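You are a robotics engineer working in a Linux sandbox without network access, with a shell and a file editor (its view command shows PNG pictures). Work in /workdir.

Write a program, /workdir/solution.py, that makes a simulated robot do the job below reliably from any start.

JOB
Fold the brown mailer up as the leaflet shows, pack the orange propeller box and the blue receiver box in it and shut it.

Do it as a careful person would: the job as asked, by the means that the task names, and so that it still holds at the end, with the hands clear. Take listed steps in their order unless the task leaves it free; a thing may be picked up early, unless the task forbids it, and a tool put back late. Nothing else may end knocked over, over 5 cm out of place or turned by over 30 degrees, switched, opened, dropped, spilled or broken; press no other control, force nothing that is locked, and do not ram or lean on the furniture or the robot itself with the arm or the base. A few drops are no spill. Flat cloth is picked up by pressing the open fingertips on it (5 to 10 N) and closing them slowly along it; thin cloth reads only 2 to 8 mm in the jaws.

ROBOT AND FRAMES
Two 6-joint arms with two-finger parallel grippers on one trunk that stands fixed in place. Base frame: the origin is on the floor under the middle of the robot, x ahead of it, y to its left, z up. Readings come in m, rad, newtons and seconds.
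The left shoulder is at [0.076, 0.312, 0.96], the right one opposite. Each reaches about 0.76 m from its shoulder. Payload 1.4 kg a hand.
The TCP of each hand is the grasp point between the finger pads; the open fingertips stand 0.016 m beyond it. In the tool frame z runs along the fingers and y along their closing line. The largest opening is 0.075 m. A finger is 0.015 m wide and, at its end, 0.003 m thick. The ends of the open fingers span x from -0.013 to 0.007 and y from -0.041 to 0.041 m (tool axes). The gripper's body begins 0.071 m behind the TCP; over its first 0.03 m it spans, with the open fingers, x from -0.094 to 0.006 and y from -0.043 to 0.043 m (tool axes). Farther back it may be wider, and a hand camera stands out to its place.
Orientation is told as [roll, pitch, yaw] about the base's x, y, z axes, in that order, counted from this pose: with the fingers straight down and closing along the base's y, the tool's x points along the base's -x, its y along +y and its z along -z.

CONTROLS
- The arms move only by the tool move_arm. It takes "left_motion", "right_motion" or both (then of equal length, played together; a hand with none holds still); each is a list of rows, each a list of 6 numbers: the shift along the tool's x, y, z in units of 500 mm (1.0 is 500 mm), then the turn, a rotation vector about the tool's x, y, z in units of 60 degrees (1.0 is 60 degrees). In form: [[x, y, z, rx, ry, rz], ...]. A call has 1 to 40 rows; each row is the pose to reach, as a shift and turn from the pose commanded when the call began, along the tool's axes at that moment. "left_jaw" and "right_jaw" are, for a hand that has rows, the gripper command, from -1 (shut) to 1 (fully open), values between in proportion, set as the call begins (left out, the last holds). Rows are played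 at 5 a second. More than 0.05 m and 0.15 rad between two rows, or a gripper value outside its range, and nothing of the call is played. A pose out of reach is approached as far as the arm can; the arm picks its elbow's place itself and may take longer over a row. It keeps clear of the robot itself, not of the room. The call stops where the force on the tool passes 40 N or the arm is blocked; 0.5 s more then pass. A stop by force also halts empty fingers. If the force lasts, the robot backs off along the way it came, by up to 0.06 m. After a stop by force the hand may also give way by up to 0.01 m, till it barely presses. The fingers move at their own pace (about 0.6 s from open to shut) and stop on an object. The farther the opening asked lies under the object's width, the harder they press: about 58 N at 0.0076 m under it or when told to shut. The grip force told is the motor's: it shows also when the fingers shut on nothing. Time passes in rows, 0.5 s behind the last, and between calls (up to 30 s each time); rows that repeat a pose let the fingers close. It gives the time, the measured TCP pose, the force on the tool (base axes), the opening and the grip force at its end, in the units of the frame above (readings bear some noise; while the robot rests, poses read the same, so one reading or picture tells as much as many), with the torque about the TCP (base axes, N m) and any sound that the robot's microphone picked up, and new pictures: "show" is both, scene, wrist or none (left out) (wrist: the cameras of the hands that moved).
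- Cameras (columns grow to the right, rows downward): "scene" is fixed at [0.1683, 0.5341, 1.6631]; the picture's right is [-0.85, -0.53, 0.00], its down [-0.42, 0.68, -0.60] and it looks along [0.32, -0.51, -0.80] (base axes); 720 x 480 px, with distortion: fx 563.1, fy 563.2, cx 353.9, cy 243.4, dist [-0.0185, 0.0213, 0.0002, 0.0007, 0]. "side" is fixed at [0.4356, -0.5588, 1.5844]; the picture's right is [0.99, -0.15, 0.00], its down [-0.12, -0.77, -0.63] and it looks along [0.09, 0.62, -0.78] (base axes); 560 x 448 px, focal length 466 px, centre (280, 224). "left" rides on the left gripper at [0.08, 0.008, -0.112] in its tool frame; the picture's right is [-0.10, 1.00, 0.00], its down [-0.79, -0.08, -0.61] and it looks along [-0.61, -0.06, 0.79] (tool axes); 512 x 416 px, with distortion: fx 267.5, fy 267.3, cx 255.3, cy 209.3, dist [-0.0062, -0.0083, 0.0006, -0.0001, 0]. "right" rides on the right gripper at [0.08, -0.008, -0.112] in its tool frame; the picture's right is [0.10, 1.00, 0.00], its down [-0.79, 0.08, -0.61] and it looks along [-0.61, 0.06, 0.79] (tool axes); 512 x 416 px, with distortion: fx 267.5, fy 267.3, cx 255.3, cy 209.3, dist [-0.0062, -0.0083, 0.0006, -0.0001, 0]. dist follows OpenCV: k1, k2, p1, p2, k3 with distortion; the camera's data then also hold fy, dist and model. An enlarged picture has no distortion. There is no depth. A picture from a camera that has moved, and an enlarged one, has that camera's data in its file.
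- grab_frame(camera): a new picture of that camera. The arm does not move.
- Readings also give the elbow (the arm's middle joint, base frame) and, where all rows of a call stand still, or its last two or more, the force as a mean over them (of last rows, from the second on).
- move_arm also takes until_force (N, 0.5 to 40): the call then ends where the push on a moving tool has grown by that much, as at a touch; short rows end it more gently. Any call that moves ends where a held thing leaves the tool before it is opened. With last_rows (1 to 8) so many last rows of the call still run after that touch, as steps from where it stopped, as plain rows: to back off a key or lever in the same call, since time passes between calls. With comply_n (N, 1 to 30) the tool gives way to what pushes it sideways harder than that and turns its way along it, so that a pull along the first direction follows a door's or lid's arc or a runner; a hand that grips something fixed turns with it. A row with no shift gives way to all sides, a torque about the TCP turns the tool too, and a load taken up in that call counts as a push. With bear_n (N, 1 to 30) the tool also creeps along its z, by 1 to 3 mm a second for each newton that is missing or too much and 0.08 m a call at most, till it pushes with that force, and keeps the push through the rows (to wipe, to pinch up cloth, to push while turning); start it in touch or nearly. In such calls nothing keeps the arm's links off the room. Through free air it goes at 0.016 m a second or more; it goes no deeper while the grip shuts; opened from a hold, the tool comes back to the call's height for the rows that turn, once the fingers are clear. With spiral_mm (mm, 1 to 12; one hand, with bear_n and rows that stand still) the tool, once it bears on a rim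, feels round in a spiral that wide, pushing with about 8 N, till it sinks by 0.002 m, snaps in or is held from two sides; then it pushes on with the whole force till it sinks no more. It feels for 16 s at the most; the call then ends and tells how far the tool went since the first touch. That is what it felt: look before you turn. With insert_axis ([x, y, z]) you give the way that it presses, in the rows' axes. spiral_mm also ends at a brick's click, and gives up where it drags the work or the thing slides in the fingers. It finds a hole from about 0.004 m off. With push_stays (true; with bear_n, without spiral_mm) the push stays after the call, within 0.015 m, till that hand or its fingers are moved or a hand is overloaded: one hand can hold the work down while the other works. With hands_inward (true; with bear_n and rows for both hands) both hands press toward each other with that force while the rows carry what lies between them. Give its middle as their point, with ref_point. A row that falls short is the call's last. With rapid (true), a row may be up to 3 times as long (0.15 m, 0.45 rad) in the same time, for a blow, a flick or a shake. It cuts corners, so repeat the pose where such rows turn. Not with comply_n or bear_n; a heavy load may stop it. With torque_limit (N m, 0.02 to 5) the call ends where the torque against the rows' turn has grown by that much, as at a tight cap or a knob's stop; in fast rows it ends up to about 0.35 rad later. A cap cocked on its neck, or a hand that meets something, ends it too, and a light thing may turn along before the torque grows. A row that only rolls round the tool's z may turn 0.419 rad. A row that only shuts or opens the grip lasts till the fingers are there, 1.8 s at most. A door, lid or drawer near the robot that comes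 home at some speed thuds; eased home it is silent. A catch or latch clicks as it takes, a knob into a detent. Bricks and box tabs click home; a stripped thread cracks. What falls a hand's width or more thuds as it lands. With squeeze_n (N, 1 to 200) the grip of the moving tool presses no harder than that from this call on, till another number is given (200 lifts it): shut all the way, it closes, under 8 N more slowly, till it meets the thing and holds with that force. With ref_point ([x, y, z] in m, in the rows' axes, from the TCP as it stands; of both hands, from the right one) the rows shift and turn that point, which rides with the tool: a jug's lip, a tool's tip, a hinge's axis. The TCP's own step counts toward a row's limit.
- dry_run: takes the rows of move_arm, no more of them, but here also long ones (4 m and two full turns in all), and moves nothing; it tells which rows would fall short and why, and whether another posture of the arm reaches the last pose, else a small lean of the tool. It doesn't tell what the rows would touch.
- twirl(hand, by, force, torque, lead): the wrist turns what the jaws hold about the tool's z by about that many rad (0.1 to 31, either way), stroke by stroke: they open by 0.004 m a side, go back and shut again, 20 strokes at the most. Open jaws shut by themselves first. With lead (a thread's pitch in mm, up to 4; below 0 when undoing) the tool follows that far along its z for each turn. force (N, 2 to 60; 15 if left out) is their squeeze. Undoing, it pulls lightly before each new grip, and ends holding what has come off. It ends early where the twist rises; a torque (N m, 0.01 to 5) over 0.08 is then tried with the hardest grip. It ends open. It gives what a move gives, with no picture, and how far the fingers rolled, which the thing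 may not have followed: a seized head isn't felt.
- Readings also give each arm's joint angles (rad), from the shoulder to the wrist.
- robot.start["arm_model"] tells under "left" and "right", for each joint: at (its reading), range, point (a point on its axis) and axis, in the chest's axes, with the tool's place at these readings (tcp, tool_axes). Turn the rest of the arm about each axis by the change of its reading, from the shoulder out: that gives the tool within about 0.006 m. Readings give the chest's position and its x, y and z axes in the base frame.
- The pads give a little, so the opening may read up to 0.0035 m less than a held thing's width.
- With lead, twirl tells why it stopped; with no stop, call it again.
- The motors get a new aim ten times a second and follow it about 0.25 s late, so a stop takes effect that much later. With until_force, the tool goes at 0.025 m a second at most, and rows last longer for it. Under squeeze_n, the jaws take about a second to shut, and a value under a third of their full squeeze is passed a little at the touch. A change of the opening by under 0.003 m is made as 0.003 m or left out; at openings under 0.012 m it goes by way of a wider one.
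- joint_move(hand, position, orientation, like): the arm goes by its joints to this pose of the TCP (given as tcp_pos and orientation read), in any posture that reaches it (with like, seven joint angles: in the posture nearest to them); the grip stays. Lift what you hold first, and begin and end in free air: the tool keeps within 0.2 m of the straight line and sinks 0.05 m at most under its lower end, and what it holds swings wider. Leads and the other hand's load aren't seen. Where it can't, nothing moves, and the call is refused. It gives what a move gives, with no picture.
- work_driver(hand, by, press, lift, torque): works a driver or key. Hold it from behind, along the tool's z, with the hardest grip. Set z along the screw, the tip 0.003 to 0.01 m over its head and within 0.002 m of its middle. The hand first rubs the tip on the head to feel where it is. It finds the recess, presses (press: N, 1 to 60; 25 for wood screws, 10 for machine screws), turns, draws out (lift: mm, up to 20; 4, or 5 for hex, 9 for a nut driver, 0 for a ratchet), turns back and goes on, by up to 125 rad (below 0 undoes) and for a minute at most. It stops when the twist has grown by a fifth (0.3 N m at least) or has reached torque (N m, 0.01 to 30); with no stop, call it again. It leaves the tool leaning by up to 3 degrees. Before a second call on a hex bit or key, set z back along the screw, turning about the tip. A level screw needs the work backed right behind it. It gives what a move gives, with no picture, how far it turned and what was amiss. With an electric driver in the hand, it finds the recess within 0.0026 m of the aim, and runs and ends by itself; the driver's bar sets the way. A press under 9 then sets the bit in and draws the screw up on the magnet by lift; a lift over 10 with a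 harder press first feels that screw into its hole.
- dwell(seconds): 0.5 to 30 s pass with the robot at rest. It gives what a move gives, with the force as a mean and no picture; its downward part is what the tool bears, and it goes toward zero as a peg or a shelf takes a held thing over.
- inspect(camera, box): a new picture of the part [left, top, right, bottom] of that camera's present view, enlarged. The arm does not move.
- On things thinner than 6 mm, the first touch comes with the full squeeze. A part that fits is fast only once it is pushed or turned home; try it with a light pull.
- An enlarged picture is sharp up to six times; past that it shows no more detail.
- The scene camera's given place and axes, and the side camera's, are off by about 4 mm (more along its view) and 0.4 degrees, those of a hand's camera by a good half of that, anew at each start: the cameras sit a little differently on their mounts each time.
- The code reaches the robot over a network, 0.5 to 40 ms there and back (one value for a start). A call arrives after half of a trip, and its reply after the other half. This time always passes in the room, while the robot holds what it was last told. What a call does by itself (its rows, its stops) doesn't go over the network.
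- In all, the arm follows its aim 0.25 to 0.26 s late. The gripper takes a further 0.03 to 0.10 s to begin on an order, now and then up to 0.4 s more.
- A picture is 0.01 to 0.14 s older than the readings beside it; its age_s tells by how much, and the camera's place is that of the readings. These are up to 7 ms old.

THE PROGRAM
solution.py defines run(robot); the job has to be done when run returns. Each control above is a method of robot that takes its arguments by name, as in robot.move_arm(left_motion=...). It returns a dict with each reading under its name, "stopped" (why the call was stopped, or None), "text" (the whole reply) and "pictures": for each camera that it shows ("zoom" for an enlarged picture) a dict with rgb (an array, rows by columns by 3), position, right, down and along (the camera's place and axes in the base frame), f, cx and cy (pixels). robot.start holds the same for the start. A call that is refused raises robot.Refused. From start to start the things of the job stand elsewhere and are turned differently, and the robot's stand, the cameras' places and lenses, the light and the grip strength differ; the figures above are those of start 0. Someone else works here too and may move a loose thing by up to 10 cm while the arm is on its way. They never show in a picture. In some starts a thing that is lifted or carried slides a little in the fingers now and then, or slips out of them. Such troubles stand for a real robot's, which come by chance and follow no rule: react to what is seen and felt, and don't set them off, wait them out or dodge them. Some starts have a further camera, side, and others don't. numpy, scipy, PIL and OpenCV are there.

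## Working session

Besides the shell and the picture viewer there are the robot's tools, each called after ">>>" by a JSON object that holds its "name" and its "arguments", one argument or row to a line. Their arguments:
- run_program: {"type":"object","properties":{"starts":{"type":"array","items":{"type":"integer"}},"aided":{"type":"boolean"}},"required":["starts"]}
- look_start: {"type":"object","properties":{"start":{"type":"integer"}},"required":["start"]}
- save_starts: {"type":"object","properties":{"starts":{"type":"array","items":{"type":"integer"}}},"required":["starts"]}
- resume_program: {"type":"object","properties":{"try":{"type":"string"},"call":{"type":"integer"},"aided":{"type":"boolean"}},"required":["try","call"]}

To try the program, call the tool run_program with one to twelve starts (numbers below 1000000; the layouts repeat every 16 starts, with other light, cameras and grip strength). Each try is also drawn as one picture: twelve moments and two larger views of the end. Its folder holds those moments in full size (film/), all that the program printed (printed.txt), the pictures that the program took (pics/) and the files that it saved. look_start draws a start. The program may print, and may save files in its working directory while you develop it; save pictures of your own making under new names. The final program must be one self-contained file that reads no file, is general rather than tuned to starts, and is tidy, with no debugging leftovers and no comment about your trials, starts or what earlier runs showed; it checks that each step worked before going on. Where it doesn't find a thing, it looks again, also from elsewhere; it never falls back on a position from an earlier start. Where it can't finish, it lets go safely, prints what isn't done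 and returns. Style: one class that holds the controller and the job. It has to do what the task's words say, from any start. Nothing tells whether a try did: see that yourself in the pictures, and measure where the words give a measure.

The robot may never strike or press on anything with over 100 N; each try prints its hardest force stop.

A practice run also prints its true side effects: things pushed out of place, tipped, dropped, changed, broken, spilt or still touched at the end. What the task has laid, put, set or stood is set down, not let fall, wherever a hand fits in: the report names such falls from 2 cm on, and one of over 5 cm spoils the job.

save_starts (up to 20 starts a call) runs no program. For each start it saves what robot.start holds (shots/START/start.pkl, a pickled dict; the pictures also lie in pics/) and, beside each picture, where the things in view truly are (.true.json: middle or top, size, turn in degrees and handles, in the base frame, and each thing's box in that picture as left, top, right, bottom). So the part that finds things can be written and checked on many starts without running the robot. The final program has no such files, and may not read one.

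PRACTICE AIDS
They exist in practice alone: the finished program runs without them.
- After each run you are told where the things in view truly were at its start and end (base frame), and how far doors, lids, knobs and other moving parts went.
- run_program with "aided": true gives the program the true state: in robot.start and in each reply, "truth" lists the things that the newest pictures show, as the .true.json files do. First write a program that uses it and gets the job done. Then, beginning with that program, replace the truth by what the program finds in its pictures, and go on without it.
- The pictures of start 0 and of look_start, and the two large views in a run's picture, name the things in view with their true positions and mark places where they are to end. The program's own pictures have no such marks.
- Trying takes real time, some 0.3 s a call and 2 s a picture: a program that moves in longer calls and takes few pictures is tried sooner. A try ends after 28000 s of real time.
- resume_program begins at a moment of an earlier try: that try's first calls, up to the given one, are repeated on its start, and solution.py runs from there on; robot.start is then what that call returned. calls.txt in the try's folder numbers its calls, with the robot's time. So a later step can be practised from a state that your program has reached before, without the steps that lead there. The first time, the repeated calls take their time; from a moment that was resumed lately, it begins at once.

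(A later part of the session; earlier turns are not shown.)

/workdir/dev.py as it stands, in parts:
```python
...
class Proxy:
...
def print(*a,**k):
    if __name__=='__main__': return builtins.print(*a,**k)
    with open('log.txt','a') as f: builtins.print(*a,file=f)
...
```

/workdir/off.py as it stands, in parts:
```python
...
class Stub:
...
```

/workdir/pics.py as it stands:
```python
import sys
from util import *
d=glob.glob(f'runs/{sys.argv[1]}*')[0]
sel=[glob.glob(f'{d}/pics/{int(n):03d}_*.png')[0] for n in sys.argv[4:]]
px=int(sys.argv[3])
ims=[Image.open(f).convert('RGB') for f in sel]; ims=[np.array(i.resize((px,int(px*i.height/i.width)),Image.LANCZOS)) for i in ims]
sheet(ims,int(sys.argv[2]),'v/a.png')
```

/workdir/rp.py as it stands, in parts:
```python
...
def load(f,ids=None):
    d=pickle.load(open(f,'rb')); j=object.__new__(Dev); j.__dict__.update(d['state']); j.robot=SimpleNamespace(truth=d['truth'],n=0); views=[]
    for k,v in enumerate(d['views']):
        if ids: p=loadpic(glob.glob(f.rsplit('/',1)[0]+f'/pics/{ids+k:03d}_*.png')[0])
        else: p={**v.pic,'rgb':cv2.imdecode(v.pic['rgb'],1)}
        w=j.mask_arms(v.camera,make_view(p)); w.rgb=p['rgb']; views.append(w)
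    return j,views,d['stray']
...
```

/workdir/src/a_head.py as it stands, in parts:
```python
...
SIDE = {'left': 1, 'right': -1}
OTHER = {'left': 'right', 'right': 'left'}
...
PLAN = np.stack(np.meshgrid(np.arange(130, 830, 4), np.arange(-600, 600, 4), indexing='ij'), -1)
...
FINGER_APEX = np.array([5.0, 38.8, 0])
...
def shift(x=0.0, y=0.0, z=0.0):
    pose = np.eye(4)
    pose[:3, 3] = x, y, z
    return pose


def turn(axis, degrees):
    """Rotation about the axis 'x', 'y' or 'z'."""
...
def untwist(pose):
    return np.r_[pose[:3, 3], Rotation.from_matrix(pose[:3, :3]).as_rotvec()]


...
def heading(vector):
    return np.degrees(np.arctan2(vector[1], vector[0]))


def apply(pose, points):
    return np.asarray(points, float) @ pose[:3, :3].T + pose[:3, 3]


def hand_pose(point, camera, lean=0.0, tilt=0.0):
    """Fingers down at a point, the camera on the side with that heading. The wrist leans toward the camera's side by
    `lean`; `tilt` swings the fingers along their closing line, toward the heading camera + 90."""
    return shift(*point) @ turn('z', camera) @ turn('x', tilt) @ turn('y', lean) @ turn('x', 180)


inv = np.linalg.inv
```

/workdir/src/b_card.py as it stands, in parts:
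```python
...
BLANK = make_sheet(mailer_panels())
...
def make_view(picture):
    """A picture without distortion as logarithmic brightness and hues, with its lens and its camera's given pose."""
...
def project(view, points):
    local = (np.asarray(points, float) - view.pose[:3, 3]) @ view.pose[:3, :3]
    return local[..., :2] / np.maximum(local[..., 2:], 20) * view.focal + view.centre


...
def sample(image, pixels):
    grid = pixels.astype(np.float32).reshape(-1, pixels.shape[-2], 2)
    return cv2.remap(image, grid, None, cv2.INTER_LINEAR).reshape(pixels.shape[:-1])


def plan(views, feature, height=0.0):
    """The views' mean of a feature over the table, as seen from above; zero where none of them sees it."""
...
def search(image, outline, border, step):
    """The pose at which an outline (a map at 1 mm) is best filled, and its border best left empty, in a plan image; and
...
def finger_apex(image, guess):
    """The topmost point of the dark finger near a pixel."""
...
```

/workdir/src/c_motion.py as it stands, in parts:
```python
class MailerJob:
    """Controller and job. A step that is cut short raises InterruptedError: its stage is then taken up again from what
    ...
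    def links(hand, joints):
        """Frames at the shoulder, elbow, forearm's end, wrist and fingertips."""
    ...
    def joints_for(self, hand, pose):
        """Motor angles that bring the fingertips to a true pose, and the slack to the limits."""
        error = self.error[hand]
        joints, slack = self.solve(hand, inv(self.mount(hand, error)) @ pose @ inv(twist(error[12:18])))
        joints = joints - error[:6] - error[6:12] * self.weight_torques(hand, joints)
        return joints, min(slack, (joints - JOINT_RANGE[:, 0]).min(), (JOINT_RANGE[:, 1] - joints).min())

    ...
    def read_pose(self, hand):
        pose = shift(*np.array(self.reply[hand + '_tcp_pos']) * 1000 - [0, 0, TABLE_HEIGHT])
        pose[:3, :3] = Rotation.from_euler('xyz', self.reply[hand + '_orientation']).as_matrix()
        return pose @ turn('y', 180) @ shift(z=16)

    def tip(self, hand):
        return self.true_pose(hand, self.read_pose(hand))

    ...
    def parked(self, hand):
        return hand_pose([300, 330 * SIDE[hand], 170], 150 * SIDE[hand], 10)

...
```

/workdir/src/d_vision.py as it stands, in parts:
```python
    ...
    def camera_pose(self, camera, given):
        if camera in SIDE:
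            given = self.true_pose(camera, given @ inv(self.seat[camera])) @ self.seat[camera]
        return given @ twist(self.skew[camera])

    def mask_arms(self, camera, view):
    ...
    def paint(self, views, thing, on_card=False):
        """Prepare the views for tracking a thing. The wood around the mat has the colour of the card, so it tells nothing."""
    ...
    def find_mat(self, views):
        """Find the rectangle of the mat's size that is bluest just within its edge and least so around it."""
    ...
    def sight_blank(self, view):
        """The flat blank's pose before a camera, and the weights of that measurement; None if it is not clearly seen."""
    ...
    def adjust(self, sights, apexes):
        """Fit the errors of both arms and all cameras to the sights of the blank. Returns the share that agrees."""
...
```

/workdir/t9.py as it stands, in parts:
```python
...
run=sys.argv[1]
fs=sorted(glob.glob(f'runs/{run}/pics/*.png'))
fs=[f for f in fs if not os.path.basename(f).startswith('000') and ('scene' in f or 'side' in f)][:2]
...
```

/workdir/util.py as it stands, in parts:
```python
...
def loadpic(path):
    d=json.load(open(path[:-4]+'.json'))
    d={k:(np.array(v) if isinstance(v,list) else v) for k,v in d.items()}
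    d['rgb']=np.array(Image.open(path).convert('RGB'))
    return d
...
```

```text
truly, parts that move: brown mailer right inner wall turns from 90 (shut) to 0 (open) degrees: -0 at the start, -0.2 to 107.3 on the way, 90.8 at the end; brown mailer right front ear turns from 90 (shut) to 0 (open) degrees: -0 at the start, -8.2 to 150.3 on the way, 89.4 at the end; brown mailer right wall top turns from 90 (shut) to 0 (open) degrees: -0 at the start, -0.4 to 103.5 on the way, 88.4 at the end; brown mailer right outer wall turns from 90 (shut) to 0 (open) degrees: -0 at the start, -0.2 to 92.7 on the way, 89.5 at the end; brown mailer left inner wall turns from 90 (shut) to 0 (open) degrees: -0 at the start, -0.4 to 109.4 on the way, 90.2 at the end; brown mailer right back ear turns from 90 (shut) to 0 (open) degrees: 0 at the start, -23 to 149.4 on the way, 89.4 at the end; brown mailer left wall top turns from 90 (shut) to 0 (open) degrees: -0 at the start, -0.1 to 90.8 on the way, 89 at the end; brown mailer left back ear turns from 90 (shut) to 0 (open) degrees: 0 at the start, -23 to 135.3 on the way, 89.5 at the end

start 163: the program ran to its end; ended at 1361 s after 758 calls; force stops 4, the hardest at 48 N; side effects: none; picture: runs/109_start163/film.png
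truly, at the start (base frame, m): brown mailer middle [0.299, 0.006, 0.741], turned -110.0 degrees; orange propeller box middle [0.519, 0.227, 0.748], turned 118.0 degrees; brown mailer inside top [0.302, 0.005, 0.742], turned -110.0 degrees; blue receiver box middle [0.32, -0.282, 0.748], turned 29.0 degrees; brown mailer right back ear middle [0.336, -0.12, 0.741], turned to 0.0 degrees (shut 90.0, open 0.0); brown mailer right wall top middle [0.25, -0.131, 0.741], turned to -0.0 degrees (shut 90.0, open 0.0); brown mailer right outer wall middle [0.26, -0.102, 0.741], turned to -0.0 degrees (shut 90.0, open 0.0); brown mailer right inner wall middle [0.24, -0.159, 0.741], turned to -0.0 degrees (shut 90.0, open 0.0); scrap tray middle [0.369, 0.495, 0.755], turned -90.0 degrees; brown mailer right lid wing middle [0.415, -0.14, 0.741], turned to 0.0 degrees (shut 90.0, open 0.0); brown mailer right front ear middle [0.19, -0.067, 0.741], turned to -0.0 degrees (shut 90.0, open 0.0); brown mailer back wall middle [0.374, -0.021, 0.741], turned to -0.0 degrees (shut 90.0, open 0.0); brown mailer lid middle [0.447, -0.047, 0.741], turned to -0.0 degrees (shut 90.0, open 0.0); brown mailer front wall middle [0.224, 0.033, 0.741], turned to 0.0 degrees (shut 90.0, open 0.0); arm middle [0.306, 0.705, 0.763], turned -140.0 degrees; gold thumb nut middle [0.359, 0.696, 0.768], turned -90.0 degrees
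truly, at the end (base frame, m): brown mailer middle [0.449, 0.105, 0.741], turned -86.0 degrees; orange propeller box middle [0.517, 0.325, 0.748], turned -179.0 degrees; brown mailer inside top [0.453, 0.106, 0.742], turned -86.0 degrees; blue receiver box middle [0.32, -0.282, 0.748], turned 29.0 degrees; yellow flight battery middle [0.309, -0.415, 0.75], turned -78.0 degrees; orange propeller middle [0.389, -0.415, 0.768], turned -95.0 degrees; quadcopter motor middle [0.234, -0.42, 0.754], turned 30.0 degrees; brown mailer left inner wall middle [0.442, 0.216, 0.802], turned to 97.3 degrees (shut 90.0, open 0.0); brown mailer left wall top middle [0.441, 0.234, 0.782], turned to -3.3 degrees (shut 90.0, open 0.0); blue propeller middle [0.444, -0.415, 0.768], turned -92.0 degrees; quadcopter motor middle [0.234, -0.485, 0.754], turned -50.0 degrees; brown mailer left front ear middle [0.412, 0.187, 0.77], turned to 89.7 degrees (shut 90.0, open 0.0); long peg board middle [0.444, -0.415, 0.755], turned -90.0 degrees; white aerial middle [0.499, -0.415, 0.79], turned -90.0 degrees; scrap tray middle [0.369, 0.495, 0.755], turned -90.0 degrees; brown mailer left outer wall middle [0.442, 0.212, 0.761], turned to 43.3 degrees (shut 90.0, open 0.0)
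truly, parts that move: brown mailer right back ear turns from 90 (shut) to 0 (open) degrees: 0 at the start, -19.3 to 136.7 on the way, 80.1 at the end; brown mailer right wall top turns from 90 (shut) to 0 (open) degrees: -0 at the start, -3.1 to 68.3 on the way, 32.1 at the end; brown mailer right outer wall turns from 90 (shut) to 0 (open) degrees: -0 at the start, -0.3 to 90.3 on the way, 38.1 at the end; brown mailer right inner wall turns from 90 (shut) to 0 (open) degrees: -0 at the start, -0.6 to 25.8 on the way, 10.1 at the end; brown mailer right lid wing turns from 90 (shut) to 0 (open) degrees: 0 at the start, 0 to 0.5 on the way, 0.2 at the end; brown mailer right front ear turns from 90 (shut) to 0 (open) degrees: -0 at the start, -7.7 to 148 on the way, 87.2 at the end; brown mailer back wall turns from 90 (shut) to 0 (open) degrees: -0 at the start, -0.8 to 149 on the way, 83 at the end; brown mailer lid turns from 90 (shut) to 0 (open) degrees: -0 at the start, -60.7 to 89.9 on the way, -19.5 at the end
Stopped, as a hand has met something. Not done: the inner side walls, packing, room for the tuck flap, the wings, the tuck flap, shutting the lid.

start 164: the program ran to its end; ended at 1468 s after 792 calls; force stops 0; side effects: none; picture: runs/109_start164/film.png
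truly, at the start (base frame, m): brown mailer middle [0.464, -0.021, 0.741], turned -173.0 degrees; orange propeller box middle [0.525, 0.203, 0.748], turned 83.0 degrees; brown mailer inside top [0.465, -0.025, 0.742], turned -173.0 degrees; blue receiver box middle [0.522, -0.341, 0.748], turned 143.0 degrees; brown mailer right back ear middle [0.369, -0.112, 0.741], turned to 0.0 degrees (shut 90.0, open 0.0); brown mailer right lid wing middle [0.387, -0.192, 0.741], turned to 0.0 degrees (shut 90.0, open 0.0); brown mailer right inner wall middle [0.29, -0.044, 0.741], turned to -0.0 degrees (shut 90.0, open 0.0); brown mailer right wall top middle [0.32, -0.04, 0.741], turned to -0.0 degrees (shut 90.0, open 0.0); brown mailer right outer wall middle [0.35, -0.036, 0.741], turned to -0.0 degrees (shut 90.0, open 0.0); arm middle [0.406, 0.605, 0.763], turned -140.0 degrees; brown mailer back wall middle [0.474, -0.1, 0.741], turned to -0.0 degrees (shut 90.0, open 0.0); brown mailer lid middle [0.485, -0.178, 0.741], turned to -0.0 degrees (shut 90.0, open 0.0); brown mailer right front ear middle [0.349, 0.042, 0.741], turned to -0.0 degrees (shut 90.0, open 0.0); scrap tray middle [0.469, 0.395, 0.755], turned -90.0 degrees; brown mailer tuck flap middle [0.494, -0.252, 0.741], turned to -0.0 degrees (shut 90.0, open 0.0); gold thumb nut middle [0.459, 0.596, 0.768], turned -90.0 degrees
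truly, at the end (base frame, m): brown mailer middle [0.408, -0.038, 0.741], turned -92.0 degrees; orange propeller box middle [0.438, -0.041, 0.75], turned -92.0 degrees; brown mailer inside top [0.412, -0.038, 0.742], turned -92.0 degrees; blue receiver box middle [0.396, -0.038, 0.75], turned -92.0 degrees; scrap tray middle [0.469, 0.395, 0.755], turned -90.0 degrees; quadcopter motor middle [0.334, -0.52, 0.754], turned 30.0 degrees; brown mailer right wall top middle [0.404, -0.121, 0.798], turned to 89.0 degrees (shut 90.0, open 0.0); yellow flight battery middle [0.409, -0.515, 0.75], turned -78.0 degrees; brown mailer right outer wall middle [0.404, -0.124, 0.77], turned to 89.5 degrees (shut 90.0, open 0.0); brown mailer right inner wall middle [0.404, -0.119, 0.77], turned to 90.3 degrees (shut 90.0, open 0.0); brown mailer right lid wing middle [0.405, -0.115, 0.775], turned to 90.1 degrees (shut 90.0, open 0.0); orange propeller middle [0.489, -0.515, 0.768], turned -95.0 degrees; quadcopter motor middle [0.334, -0.585, 0.754], turned -50.0 degrees; arm middle [0.406, 0.605, 0.763], turned -140.0 degrees; brown mailer left wall top middle [0.411, 0.046, 0.798], turned to 88.0 degrees (shut 90.0, open 0.0); brown mailer lid middle [0.408, -0.038, 0.796], turned to 91.4 degrees (shut 90.0, open 0.0)
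truly, parts that move: brown mailer right back ear turns from 90 (shut) to 0 (open) degrees: 0 at the start, -21.9 to 139.3 on the way, 89.4 at the end; brown mailer right lid wing turns from 90 (shut) to 0 (open) degrees: 0 at the start, 0 to 152.2 on the way, 90.1 at the end; brown mailer right inner wall turns from 90 (shut) to 0 (open) degrees: -0 at the start, -0.8 to 107.3 on the way, 90.3 at the end; brown mailer right wall top turns from 90 (shut) to 0 (open) degrees: -0 at the start, -0 to 103.6 on the way, 89 at the end; brown mailer right outer wall turns from 90 (shut) to 0 (open) degrees: -0 at the start, -0.3 to 90.9 on the way, 89.5 at the end; brown mailer back wall turns from 90 (shut) to 0 (open) degrees: -0 at the start, -0.2 to 150 on the way, 90.9 at the end; brown mailer lid turns from 90 (shut) to 0 (open) degrees: -0 at the start, -60.1 to 91.5 on the way, 91.4 at the end; brown mailer right front ear turns from 90 (shut) to 0 (open) degrees: -0 at the start, -7.8 to 149.5 on the way, 89.4 at the end

start 166: the program ran to its end; ended at 1341 s after 720 calls; force stops 0; side effects: none; picture: runs/109_start166/film.png
truly, at the start (base frame, m): brown mailer middle [0.424, -0.001, 0.741], turned -61.0 degrees; orange propeller box middle [0.375, 0.277, 0.748], turned 63.0 degrees; brown mailer inside top [0.427, 0.001, 0.742], turned -61.0 degrees; blue receiver box middle [0.571, -0.301, 0.748], turned -44.0 degrees; brown mailer left inner wall middle [0.339, 0.152, 0.741], turned to -0.0 degrees (shut 90.0, open 0.0); brown mailer left wall top middle [0.353, 0.126, 0.741], turned to -0.0 degrees (shut 90.0, open 0.0); brown mailer left outer wall middle [0.368, 0.099, 0.741], turned to -0.0 degrees (shut 90.0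, open 0.0); brown mailer left back ear middle [0.441, 0.129, 0.741], turned to 0.0 degrees (shut 90.0, open 0.0); brown mailer left front ear middle [0.305, 0.053, 0.741], turned to -0.0 degrees (shut 90.0, open 0.0); brown mailer front wall middle [0.355, -0.04, 0.741], turned to 0.0 degrees (shut 90.0, open 0.0); brown mailer right front ear middle [0.407, -0.131, 0.741], turned to -0.0 degrees (shut 90.0, open 0.0); brown mailer left lid wing middle [0.515, 0.162, 0.741], turned to 0.0 degrees (shut 90.0, open 0.0); brown mailer back wall middle [0.493, 0.038, 0.741], turned to -0.0 degrees (shut 90.0, open 0.0); brown mailer right outer wall middle [0.48, -0.101, 0.741], turned to -0.0 degrees (shut 90.0, open 0.0); brown mailer right wall top middle [0.495, -0.128, 0.741], turned to -0.0 degrees (shut 90.0, open 0.0); brown mailer lid middle [0.562, 0.076, 0.741], turned to -0.0 degrees (shut 90.0, open 0.0)
truly, at the end (base frame, m): brown mailer middle [0.418, -0.031, 0.741], turned -92.0 degrees; quadcopter motor middle [0.284, -0.47, 0.754], turned 30.0 degrees; yellow flight battery middle [0.359, -0.465, 0.75], turned -78.0 degrees; scrap tray middle [0.419, 0.445, 0.755], turned -90.0 degrees; orange propeller middle [0.439, -0.465, 0.768], turned -95.0 degrees; brown mailer right wall top middle [0.415, -0.115, 0.798], turned to 88.9 degrees (shut 90.0, open 0.0); brown mailer right front ear middle [0.386, -0.113, 0.768], turned to 89.4 degrees (shut 90.0, open 0.0); blue propeller middle [0.494, -0.465, 0.768], turned -92.0 degrees; brown mailer right outer wall middle [0.415, -0.117, 0.77], turned to 89.5 degrees (shut 90.0, open 0.0); brown mailer right inner wall middle [0.415, -0.112, 0.77], turned to 90.3 degrees (shut 90.0, open 0.0); brown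 mailer right lid wing middle [0.415, -0.108, 0.775], turned to 91.0 degrees (shut 90.0, open 0.0); long peg board middle [0.494, -0.465, 0.755], turned -90.0 degrees; white aerial middle [0.549, -0.465, 0.79], turned -90.0 degrees; brown mailer left wall top middle [0.422, 0.053, 0.798], turned to 88.9 degrees (shut 90.0, open 0.0); brown mailer left front ear middle [0.393, 0.054, 0.768], turned to 89.4 degrees (shut 90.0, open 0.0); brown mailer left outer wall middle [0.422, 0.055, 0.77], turned to 89.5 degrees (shut 90.0, open 0.0)
truly, parts that move: brown mailer left inner wall turns from 90 (shut) to 0 (open) degrees: -0 at the start, -0 to 106.7 on the way, 90.3 at the end; brown mailer left wall top turns from 90 (shut) to 0 (open) degrees: -0 at the start, -0.1 to 95.4 on the way, 88.9 at the end; brown mailer left outer wall turns from 90 (shut) to 0 (open) degrees: -0 at the start, -0.2 to 92.9 on the way, 89.5 at the end; brown mailer left back ear turns from 90 (shut) to 0 (open) degrees: 0 at the start, -21.9 to 143.1 on the way, 89.5 at the end; brown mailer left front ear turns from 90 (shut) to 0 (open) degrees: -0 at the start, -23 to 150.2 on the way, 89.4 at the end; brown mailer front wall turns from 90 (shut) to 0 (open) degrees: 0 at the start, 0 to 147.5 on the way, 89.4 at the end; brown mailer right front ear turns from 90 (shut) to 0 (open) degrees: -0 at the start, -23 to 150.8 on the way, 89.4 at the end; brown mailer left lid wing turns from 90 (shut) to 0 (open) degrees: 0 at the start, -0.1 to 155.3 on the way, 92.1 at the end
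```

```bash
cd /workdir && for s in 173 160; do ls runs/109_start$s/pics | grep png | head -42 | sed 's/.png//' | tr '\n' ' '; echo; done
cat > t24.py <<'EOF'
exec(open('rp.py').read())
class Rep:
    Refused=Exception
    def __init__(s,run):
        s.D=f'runs/{run}/pics/'; s.files=sorted(glob.glob(s.D+'*.png')); s.n=0; s.truth={}
        s.pics={f.split('_')[-1][:-4]:loadpic(f) for f in s.files if f.split('/')[-1].startswith('000_')}
        s.files=[f for f in s.files if not f.split('/')[-1].startswith('000_')]
SEAT=None
def setpose(j,h,given):
    P=given@inv(j.seat[h])@shift(z=-16)@turn('y',-180)
    j.reply[h+'_tcp_pos']=(P[:3,3]+[0,0,740])/1000; j.reply[h+'_orientation']=Rotation.from_matrix(P[:3,:3]).as_euler('xyz')
class R(MailerJob):
    def __init__(s,run):
        r=Rep(run); st=pickle.load(open('shots/0/start.pkl','rb')); MailerJob.__init__(s,SimpleNamespace(start=st)); s.robot=r; s.reply=dict(st)
        pictures={c:make_view(p) for c,p in r.pics.items()}
        s.fixed={c:v for c,v in pictures.items() if c not in SIDE}; s.skew={c:np.zeros(6) for c in pictures}; s.log=[]
    def travel(s,goals,jaws=None):
        for h,g in goals.items():
            s.aim[h]=g; s.command[h]=s.links(h,s.joints_for(h,g)[0])[-1]; setpose(s,h,s.command[h]@s.seat[h])
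    def nxt(s,kind):
        f=s.robot.files.pop(0); assert kind in f,(kind,f); p=loadpic(f); v=make_view(p); v.rgb=p['rgb']; v.name=f.split('/')[-1][:-4]; return v
    def note(s,kind,*a):
        if kind=='sight': s.log.append(a)
    def round(s):
        """replays one calibration round from the pictures as they come"""
        views=[]
        s.travel({h:s.parked(h) for h in SIDE})
        s.travel({hand: hand_pose([300, 330 * side, 165], 150 * side, 14) for hand, side in SIDE.items()})
        views=[s.mask_arms(c,s.nxt(c)) for c in s.fixed]
        ok=s.find_mat(views); s.mailer,score=search(plan(s.paint(views,'mailer'),lambda v:v.match),BLANK.chart>=0,16,4)
        print('mat',ok,s.mat.ravel(),'blank',s.mailer[:2,3],round(heading(s.mailer[:,0])),round(score,2))
        sights=[]; apexes={}; s.log=[]
        for hand in SIDE:
            s.travel({OTHER[hand]:s.parked(OTHER[hand])}); views=[]
            for k in range(11):
                v=s.nxt(hand); setpose(s,hand,v.given); views.append(s.mask_arms(hand,v))
                while s.robot.files and 'zoom' in s.robot.files[0]:
                    z=s.nxt('zoom'); c=min(s.fixed,key=lambda c:np.linalg.norm(s.fixed[c].given[:3,3]-z.given[:3,3])); sights.append(s.sight_blank(s.mask_arms(c,z)))
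            sights+=map(s.sight_blank,views)
            view, backdrop = views[-1], np.percentile([np.exp(view.light) for view in views], 75, axis=0)
            guesses = project(view, apply(s.tip(hand), FINGER_APEX * [[1, -1, 1], [1, 1, 1]]))
            apexes[hand] = (np.array([finger_apex(backdrop, guess) for guess in guesses]) - view.centre) / view.focal
        print(' '.join('%s:%.2f'%(v.name,f) for v,f,_ in s.log))
        s.sights=[x for x in sights if x]; s.apexes=apexes
        a=s.adjust(s.sights,apexes); print('agree',a,[sum(v.camera==h for v,*_ in s.sights) for h in SIDE])
        print(' '.join('%s:%.0f'%(v.name,np.linalg.norm(w@untwist(inv(s.camera_pose(v.camera,v.given)@seen)@s.mailer))) for v,seen,w in s.sights))
if __name__=='__main__' and len(sys.argv)>1:
    j=R(sys.argv[1]); j.round()
    ims=[cv2.resize(v.rgb,(256,208)) for v,_,_ in j.log]
    for im,(v,f,_) in zip(ims,j.log): cv2.putText(im,'%s %.2f'%(v.name,f),(2,14),0,.5,(255,255,0),1)
    csheet(ims,6,f'v/{sys.argv[1][-3:]}.png')
    j.round()
EOF
python t24.py 109_start173 > o0.txt 2>&1 & python t24.py 109_start160 > o1.txt 2>&1; wait; cat o0.txt o1.txt
```

```text
000_left 000_right 000_scene 000_side 002_scene 003_side 007_left 008_zoom 009_zoom 011_left 014_left 016_left 019_left 021_left 024_left 026_left 029_left 031_left 034_left 038_right 039_zoom 040_zoom 043_right 045_right 048_right 050_right 053_right 054_zoom 057_right 059_right 062_right 064_right 067_right 070_scene 071_side 075_left 076_zoom 077_zoom 079_left 082_left 084_left 086_left 
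000_left 000_right 000_scene 000_side 002_scene 003_side 007_left 008_zoom 009_zoom 012_left 014_left 017_left 019_left 022_left 026_left 029_left 031_left 034_left 036_left 040_right 043_right 045_right 048_right 049_zoom 051_right 054_right 057_right 059_right 062_right 064_right 067_right 070_scene 071_side 074_left 075_zoom 076_zoom 079_left 081_left 083_left 086_left 088_left 090_left 
mat True [ 224. -424.  636.  248.] blank [ 462. -132.] -176 0.77
008_zoom:0.74 009_zoom:0.80 007_left:0.64 011_left:0.69 014_left:0.59 016_left:0.66 019_left:0.64 021_left:0.70 024_left:0.65 026_left:0.72 029_left:0.66 031_left:0.70 034_left:0.70 039_zoom:0.80 040_zoom:0.76 054_zoom:0.77 038_right:0.24 043_right:0.18 045_right:0.33 048_right:0.31 050_right:0.24 053_right:0.35 057_right:0.44 059_right:0.33 062_right:0.26 064_right:0.37 067_right:0.38
agree 1.0 [11, 3]
008_zoom:1 009_zoom:0 007_left:3 011_left:2 014_left:2 016_left:1 019_left:1 021_left:1 024_left:0 026_left:2 029_left:2 031_left:1 034_left:2 039_zoom:0 040_zoom:1 054_zoom:0 057_right:1 064_right:1 067_right:1
mat True [ 220. -428.  632.  244.] blank [ 458. -136.] -176 0.79
076_zoom:0.73 077_zoom:0.79 075_left:0.65 079_left:0.68 082_left:0.61 084_left:0.64 086_left:0.64 089_left:0.71 091_left:0.72 093_left:0.65 096_left:0.70 098_left:0.71 100_left:0.72 105_zoom:0.80 106_zoom:0.76 126_zoom:0.77 104_right:0.27 108_right:0.27 111_right:0.37 113_right:0.40 115_right:0.17 118_right:0.39 120_right:0.42 122_right:0.29 125_right:0.40 128_right:0.37 130_right:0.33
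agree 1.0 [11, 6]
076_zoom:1 077_zoom:0 075_left:2 079_left:1 082_left:1 084_left:1 086_left:2 089_left:2 091_left:1 093_left:1 096_left:1 098_left:1 100_left:2 105_zoom:0 106_zoom:1 126_zoom:0 111_right:1 113_right:1 118_right:1 120_right:1 125_right:1 128_right:1
mat True [ 376. -272.  788.  400.] blank [494.  72.] -116 0.66
008_zoom:0.79 009_zoom:0.79 007_left:0.71 012_left:0.75 014_left:0.68 017_left:0.68 019_left:0.69 022_left:0.69 026_left:0.72 029_left:0.74 031_left:0.70 034_left:0.68 036_left:0.74 049_zoom:0.74 040_right:0.01 043_right:0.18 045_right:0.10 048_right:0.25 051_right:0.21 054_right:0.16 057_right:0.07 059_right:0.07 062_right:0.14 064_right:0.28 067_right:0.22
agree 1.0 [11, 0]
008_zoom:1 009_zoom:1 007_left:1 012_left:1 014_left:1 017_left:3 019_left:1 022_left:1 026_left:1 029_left:2 031_left:1 034_left:0 036_left:1 049_zoom:1
mat True [ 376. -280.  788.  392.] blank [486.  60.] -116 0.67
075_zoom:0.79 076_zoom:0.79 074_left:0.71 079_left:0.73 081_left:0.64 083_left:0.71 086_left:0.65 088_left:0.69 090_left:0.65 093_left:0.70 095_left:0.69 098_left:0.74 100_left:0.71 112_zoom:0.75 104_right:0.00 106_right:0.09 109_right:0.07 111_right:0.12 114_right:0.21 117_right:0.27 119_right:0.06 121_right:0.06 123_right:0.19 126_right:0.25 128_right:0.20
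agree 1.0 [11, 0]
075_zoom:1 076_zoom:0 074_left:1 079_left:2 081_left:1 083_left:1 086_left:2 088_left:2 090_left:2 093_left:1 095_left:1 098_left:1 100_left:3 112_zoom:1
```

View /workdir/v/160.png

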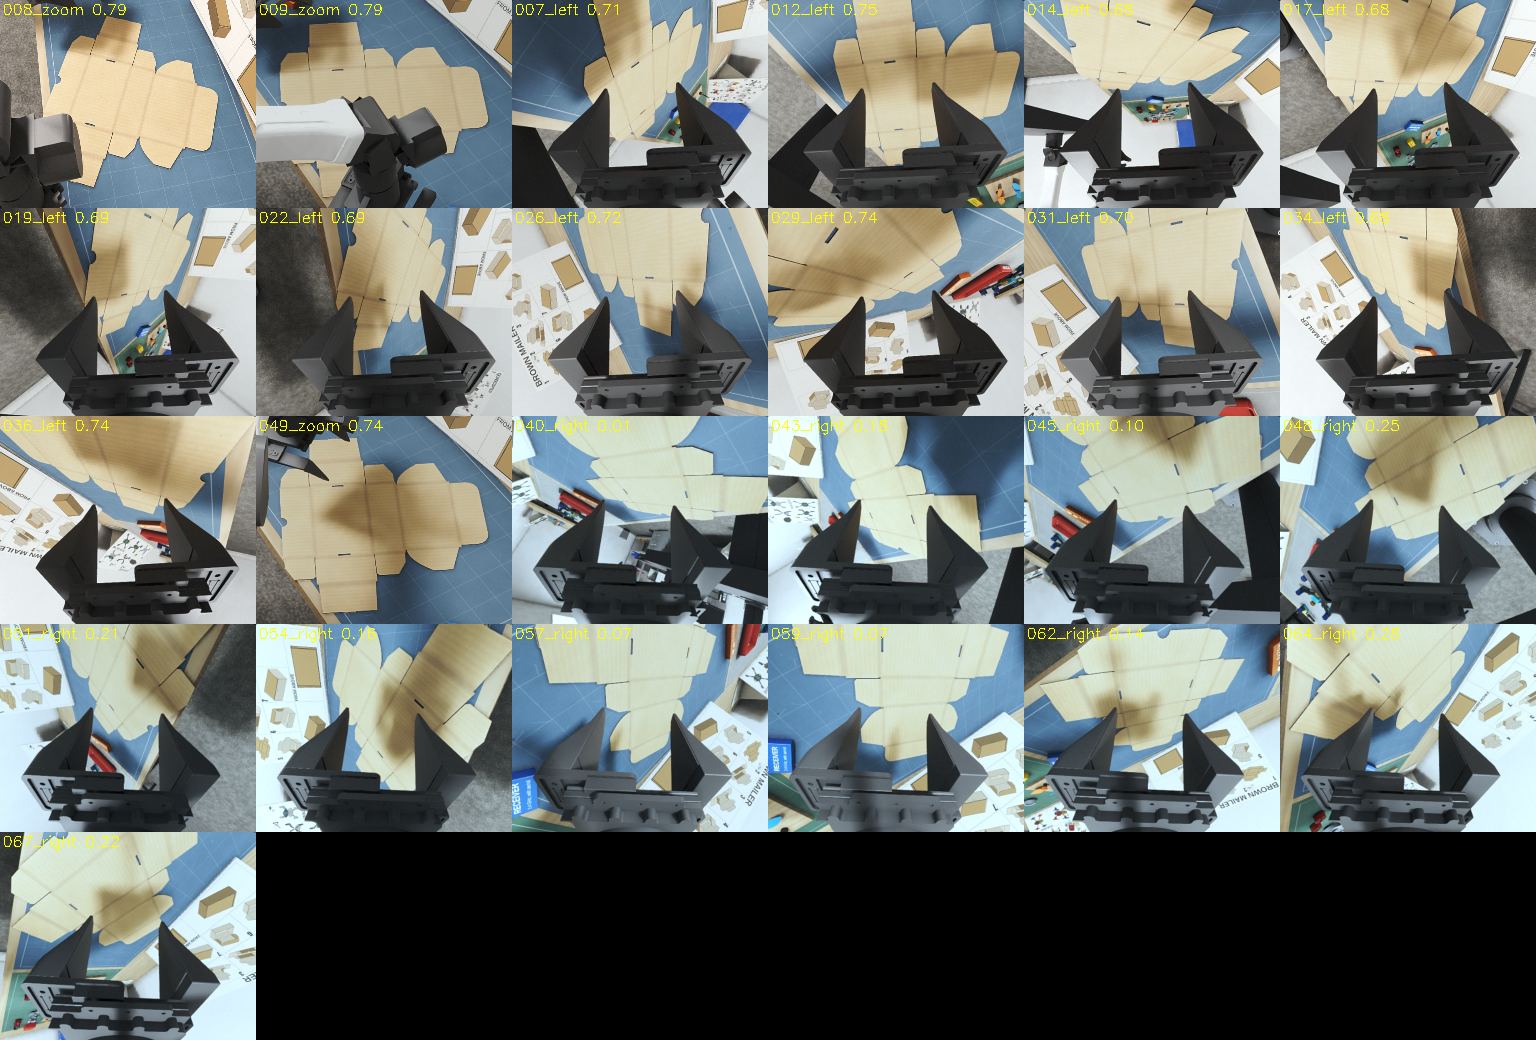

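View /workdir/v/173.png

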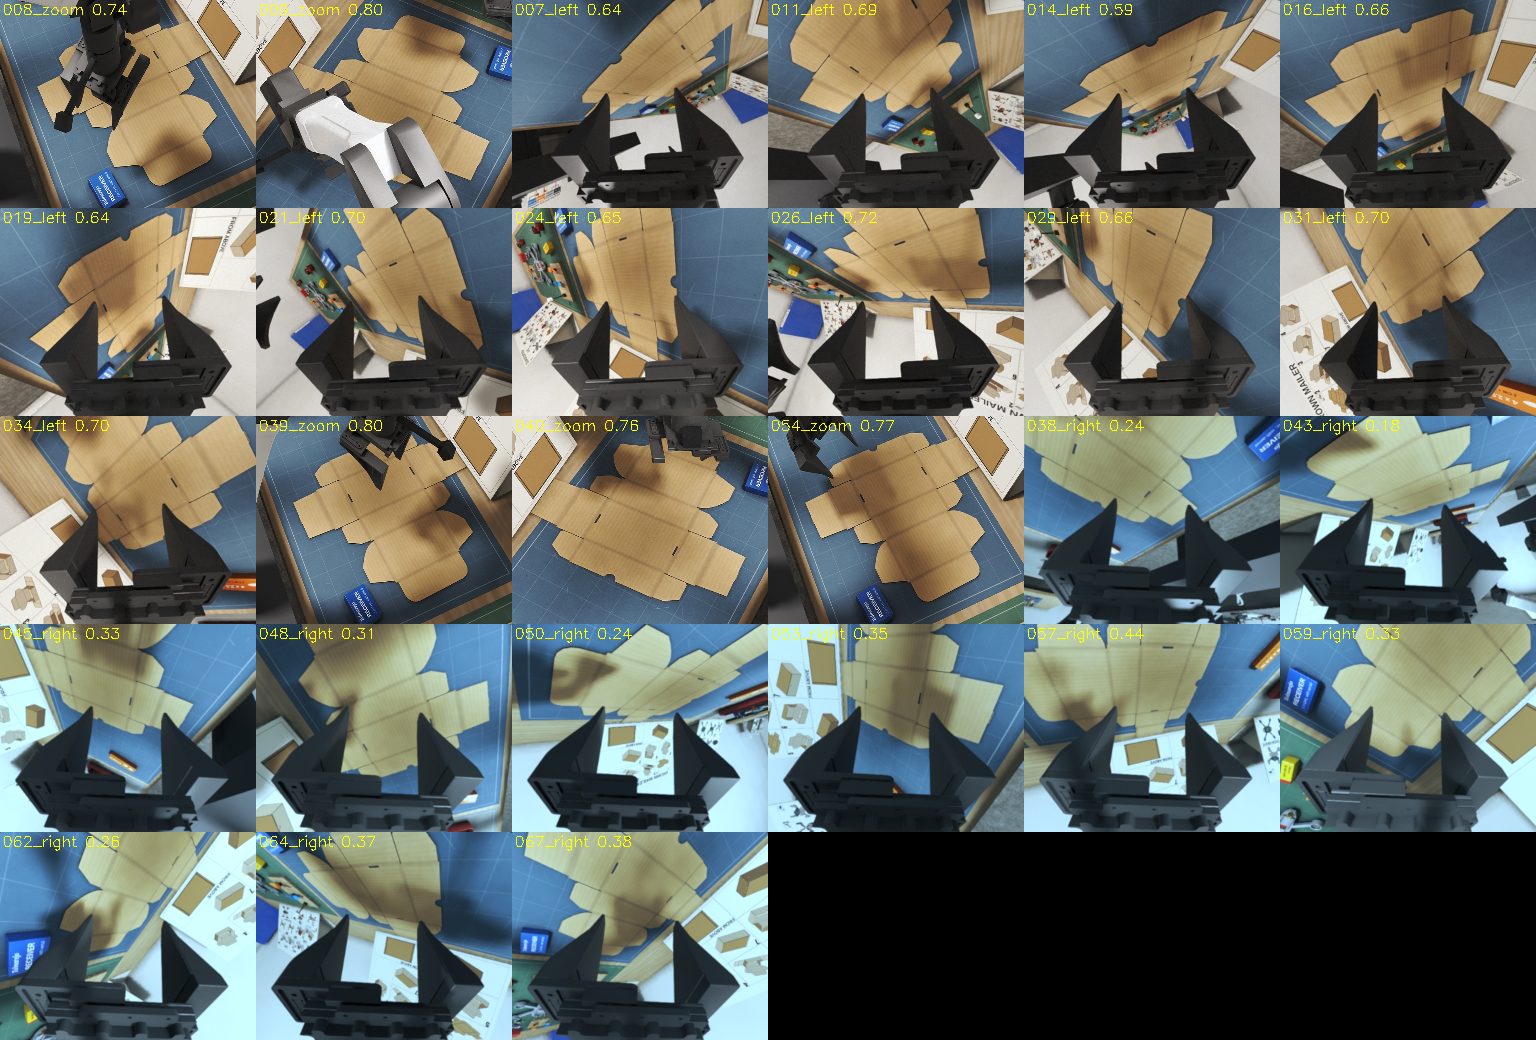

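```bash
cd /workdir && cat > t25.py <<'EOF'
exec(open('rp.py').read())
import json
LAY={}
for i in range(16):
    T=json.load(open(glob.glob(f'shots/{i}/pics/*scene*.true.json')[0])); T=T if isinstance(T,list) else T['things']
    m=[t for t in T if t['name']=='brown mailer'][0]
    j=Dev(Proxy(Stub(i))); j.find_mat([j.mask_arms(c,v) for c,v in j.fixed.items()])
    LAY[i]=shift(m['centre'][0]*1000,m['centre'][1]*1000)@turn('z',m['yaw']),j.mat
inside=cv2.distanceTransform(np.uint8(BLANK.chart>=0),cv2.DIST_L2,3); outside=cv2.distanceTransform(np.uint8(BLANK.chart<0),cv2.DIST_L2,3)
rows=[]
for d in sorted(glob.glob('runs/10[03489]_*')):
    st=int(d.split('start')[1]); M,mat=LAY[st%16]
    P=np.insert(PLAN[::3,::3].reshape(-1,2),2,0,1).astype(float); L=np.clip(apply(inv(M),P)[:,:2]+300,0,599).astype(int)
    card=P[inside[L[:,1],L[:,0]]>20]; mt=P[(outside[L[:,1],L[:,0]]>30)&((P[:,:2]>mat[0]+25)&(P[:,:2]<mat[1]-25)).all(1)]
    fs=sorted(glob.glob(d+'/pics/0[0-6]*.png'))
    for cam in ('left','right','scene','side'):
        ff=[f for f in fs if f.endswith(cam+'.png')]
        if not ff: continue
        v0=make_view(loadpic(ff[0])); S=[[],[]]
        for f in (ff[1:12:2] if cam in SIDE else ff[1:2]):
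            v=make_view(loadpic(f))
            if cam in SIDE: v.free[int(.38*416):]=0
            for k,Q in enumerate((card,mt)):
                px=project(v,Q); ok=sample(v.free,px)>.99; S[k].append(np.c_[sample(v.warmth,px),sample(v.green,px),np.exp(sample(v.light,px))][ok])
        S=[np.vstack(s) for s in S]
        if cam not in SIDE: S=[S[0][S[0][:,0]>np.percentile(S[0][:,0],40)],S[1][S[1][:,0]<np.percentile(S[1][:,0],60)]]
        c,m=[np.median(s,0) for s in S]
        rows.append((st,cam,c,m,np.c_[v0.warmth[::4,::4].ravel(),v0.green[::4,::4].ravel(),np.exp(v0.light[::4,::4]).ravel()]))
pickle.dump(rows,open('wb.pkl','wb'))
np.set_printoptions(precision=2)
for cam in ('left','right','scene','side'):
    A=np.array([np.r_[r[2],r[3]] for r in rows if r[1]==cam]); print(cam,len(A),'mean',A.mean(0),'sd',A.std(0))
for r in sorted(rows,key=lambda r:r[2][0])[:10]+sorted(rows,key=lambda r:r[2][0])[-5:]: print(r[0],r[1],r[2],r[3])
for r in rows:
    if r[0] in (159,163,139,157): print(r[0],r[1],r[2],r[3])
EOF
time python t25.py; awk '$1>=520' runs/109_start163/calls.txt | awk '{printf "%s:%s:%s ",$1,int($2),substr($4,1,1)}'; grep -n -i stop runs/109_start163/calls.txt | head; ls runs/109_start163/pics | grep png | tail -95 | sed 's/.png//' | tr '\n' ' '
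```

```text
left 60 mean [  0.35   0.09 190.82  -0.39   0.05 123.96] sd [ 0.12  0.02 22.44  0.06  0.02 20.22]
right 60 mean [  0.35   0.09 191.92  -0.39   0.05 138.86] sd [ 0.12  0.02 23.53  0.09  0.02 15.86]
scene 60 mean [  0.35   0.08 180.18  -0.42   0.05 123.34] sd [ 0.12  0.03 30.93  0.09  0.02 16.47]
side 60 mean [  0.35   0.09 185.83  -0.42   0.05 125.53] sd [ 0.13  0.03 24.24  0.09  0.02 13.85]
160 right [ -0.01   0.07 219.06] [ -0.56   0.06 159.21]
172 scene [ -0.01   0.   143.92] [-0.45  0.02 87.21]
133 left [  0.07   0.06 254.44] [ -0.4    0.03 166.82]
159 scene [ 0.12  0.02 96.16] [ -0.34   0.05 103.37]
159 scene [ 0.12  0.02 95.14] [ -0.34   0.05 103.41]
160 left [  0.13   0.06 212.32] [ -0.41   0.04 150.12]
170 right [  0.14   0.06 181.33] [ -0.52   0.05 133.51]
160 side [  0.14   0.06 196.78] [ -0.44   0.04 133.54]
133 scene [  0.15   0.07 203.05] [-0.56  0.02 99.37]
122 side [  0.16   0.06 211.98] [ -0.62   0.06 137.67]
141 scene [  0.61   0.16 147.31] [ -0.32   0.08 133.08]
137 right [  0.61   0.1  173.51] [ -0.35   0.04 134.09]
137 side [  0.62   0.11 142.96] [ -0.36   0.03 108.17]
137 left [  0.64   0.09 153.51] [ -0.31   0.03 116.39]
141 side [  0.66   0.16 135.55] [ -0.36   0.08 116.1 ]
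139 left [  0.33   0.08 184.88] [ -0.41   0.05 102.88]
139 right [  0.33   0.08 194.04] [ -0.39   0.05 145.83]
139 scene [  0.48   0.09 172.26] [ -0.34   0.07 133.73]
139 side [  0.45   0.08 182.73] [ -0.36   0.06 138.46]
157 left [  0.38   0.09 185.94] [ -0.4    0.05 157.08]
157 right [  0.43   0.1  172.94] [ -0.39   0.05 142.67]
157 scene [  0.41   0.1  161.57] [ -0.42   0.05 142.8 ]
157 side [  0.18   0.02 165.31] [ -0.24   0.04 136.51]
159 left [  0.33   0.07 197.81] [ -0.39   0.06 131.38]
159 right [  0.29   0.09 230.21] [ -0.35   0.05 145.82]
159 scene [ 0.12  0.02 96.16] [ -0.34   0.05 103.37]
159 side [  0.26   0.09 203.63] [ -0.45   0.08 130.41]
159 left [  0.33   0.07 197.93] [ -0.39   0.06 131.64]
159 right [  0.29   0.09 230.11] [ -0.35   0.05 145.7 ]
159 scene [ 0.12  0.02 95.14] [ -0.34   0.05 103.41]
159 side [  0.26   0.09 203.78] [ -0.45   0.08 130.22]
163 left [  0.27   0.05 213.48] [ -0.4   -0.   102.29]
163 right [  0.3    0.07 224.04] [ -0.41   0.01 126.31]
163 scene [  0.25   0.06 223.74] [ -0.49   0.02 118.81]
163 side [  0.25   0.05 182.13] [ -0.55   0.   105.55]
520:946:m 521:946:g 522:946:i 523:946:i 524:956:m 525:957:m 526:961:m 527:964:m 528:965:m 529:967:m 530:971:m 531:971:g 532:971:i 533:971:i 534:979:m 535:985:m 536:986:m 537:987:m 538:988:m 539:989:m 540:990:m 541:991:m 542:993:m 543:994:m 544:995:m 545:996:m 546:997:m 547:998:m 548:1000:m 549:1001:m 550:1005:m 551:1005:g 552:1005:i 553:1005:i 554:1015:m 555:1016:m 556:1020:m 557:1023:m 558:1024:m 559:1025:m 560:1029:m 561:1029:g 562:1029:i 563:1029:i 564:1037:m 565:1042:m 566:1043:m 567:1044:m 568:1045:m 569:1046:m 570:1047:m 571:1048:m 572:1049:m 573:1051:m 574:1053:m 575:1055:m 576:1055:j 577:1056:j 578:1062:m 579:1062:g 580:1062:g 581:1062:i 582:1062:i 583:1072:m 584:1072:g 585:1072:g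 586:1072:i 587:1072:i 588:1077:m 589:1081:m 590:1082:m 591:1083:m 592:1083:m 593:1084:m 594:1085:m 595:1086:m 596:1086:m 597:1087:m 598:1088:m 599:1088:m 600:1089:m 601:1090:m 602:1091:m 603:1091:g 604:1091:i 605:1091:i 606:1098:m 607:1100:m 608:1103:m 609:1106:m 610:1107:m 611:1109:m 612:1113:m 613:1113:g 614:1113:i 615:1113:i 616:1121:m 617:1127:m 618:1128:m 619:1129:m 620:1130:m 621:1131:m 622:1132:m 623:1133:m 624:1134:m 625:1136:m 626:1137:m 627:1138:m 628:1139:m 629:1140:m 630:1142:m 631:1144:m 632:1145:m 633:1147:m 634:1148:j 635:1149:j 636:1154:m 637:1154:g 638:1155:g 639:1155:i 640:1155:i 641:1164:m 642:1164:g 643:1164:g 644:1164:i 645:1164:i 646:1169:m 647:1173:m 648:1174:m 649:1175:m 650:1175:m 651:1176:m 652:1177:m 653:1178:m 654:1178:m 655:1179:m 656:1180:m 657:1180:m 658:1181:m 659:1182:m 660:1184:m 661:1186:m 662:1187:m 663:1189:m 664:1190:j 665:1190:j 666:1196:m 667:1196:g 668:1196:g 669:1196:i 670:1196:i 671:1206:m 672:1206:g 673:1206:g 674:1206:i 675:1206:i 676:1211:m 677:1216:m 678:1216:m 679:1217:m 680:1218:m 681:1219:m 682:1219:m 683:1220:m 684:1221:m 685:1221:m 686:1222:m 687:1223:m 688:1224:m 689:1224:m 690:1225:m 691:1225:g 692:1225:i 693:1225:i 694:1232:m 695:1234:m 696:1238:m 697:1240:m 698:1241:m 699:1243:m 700:1247:m 701:1247:g 702:1247:i 703:1247:i 704:1254:m 705:1256:m 706:1259:m 707:1262:m 708:1263:m 709:1265:m 710:1270:m 711:1270:g 712:1270:i 713:1270:i 714:1278:m 715:1283:m 716:1285:m 717:1286:m 718:1287:m 719:1288:m 720:1289:m 721:1290:m 722:1292:m 723:1293:m 724:1295:m 725:1296:m 726:1297:m 727:1298:m 728:1300:m 729:1301:m 730:1305:m 731:1305:g 732:1305:i 733:1305:i 734:1314:m 735:1316:m 736:1319:m 737:1322:m 738:1323:m 739:1325:m 740:1328:m 741:1328:g 742:1329:i 743:1329:i 744:1336:m 745:1342:m 746:1343:m 747:1344:m 748:1345:m 749:1345:m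 750:1346:m 751:1348:m 752:1349:m 753:1351:m 754:1352:m 755:1354:m 756:1355:j 757:1356:j 758:1361:m 381_left 382_zoom 383_zoom 402_left 403_zoom 404_zoom 427_right 428_zoom 429_zoom 452_right 453_zoom 454_zoom 467_left 468_zoom 469_zoom 476_left 477_zoom 478_zoom 485_left 486_zoom 487_zoom 498_right 499_zoom 500_zoom 507_right 508_zoom 509_zoom 515_right 516_zoom 517_zoom 528_right 529_zoom 545_left 546_zoom 547_zoom 558_left 559_zoom 560_zoom 568_left 569_zoom 570_zoom 579_left 580_zoom 581_zoom 599_left 600_zoom 601_zoom 610_left 611_zoom 612_zoom 628_left 629_right 630_zoom 631_zoom 634_left 635_right 636_zoom 637_zoom 653_left 654_zoom 655_zoom 663_left 664_zoom 665_zoom 688_left 689_right 690_zoom 691_zoom 693_left 694_right 695_zoom 696_zoom 719_left 720_right 721_zoom 722_zoom 724_left 725_right 726_zoom 727_zoom 743_left 744_zoom 745_zoom 753_left 754_zoom 755_zoom 764_left 765_zoom 766_zoom 784_left 785_zoom 786_zoom 795_left 796_zoom 797_zoom 
real	0m16.871s
user	0m15.808s
sys	0m0.956s
```

```bash
cd /workdir && awk '$1>=425 && $1<=520' runs/109_start163/calls.txt | awk '{printf "%s:%s:%s ",$1,int($2),substr($4,1,1)}'; python pics.py 109_start163 5 300 452 467 476 485 498 507 515 528 545 558 568 579 599 610 628
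```

```text
425:723:g 426:723:i 427:723:i 428:729:m 429:735:m 430:741:d 431:745:m 432:748:m 433:748:g 434:748:i 435:748:i 436:754:m 437:760:m 438:767:d 439:770:m 440:772:m 441:772:g 442:773:i 443:773:i 444:778:m 445:781:m 446:785:m 447:785:m 448:786:m 449:787:m 450:788:m 451:788:m 452:789:m 453:790:m 454:790:g 455:790:i 456:790:i 457:796:m 458:801:m 459:808:d 460:812:m 461:814:m 462:814:g 463:814:i 464:814:i 465:822:m 466:827:m 467:834:d 468:838:m 469:840:m 470:840:g 471:840:i 472:840:i 473:847:m 474:849:m 475:855:m 476:858:m 477:861:m 478:865:m 479:866:m 480:868:m 481:871:m 482:871:g 483:871:i 484:876:m 485:879:m 486:883:m 487:884:m 488:884:m 489:885:m 490:886:m 491:887:m 492:887:m 493:888:m 494:889:m 495:889:m 496:890:m 497:891:m 498:892:m 499:892:g 500:892:i 501:892:i 502:897:m 503:898:m 504:905:m 505:908:m 506:911:m 507:915:m 508:916:m 509:918:m 510:921:m 511:921:g 512:921:i 513:921:i 514:931:m 515:933:m 516:936:m 517:939:m 518:941:m 519:942:m 520:946:m 
```

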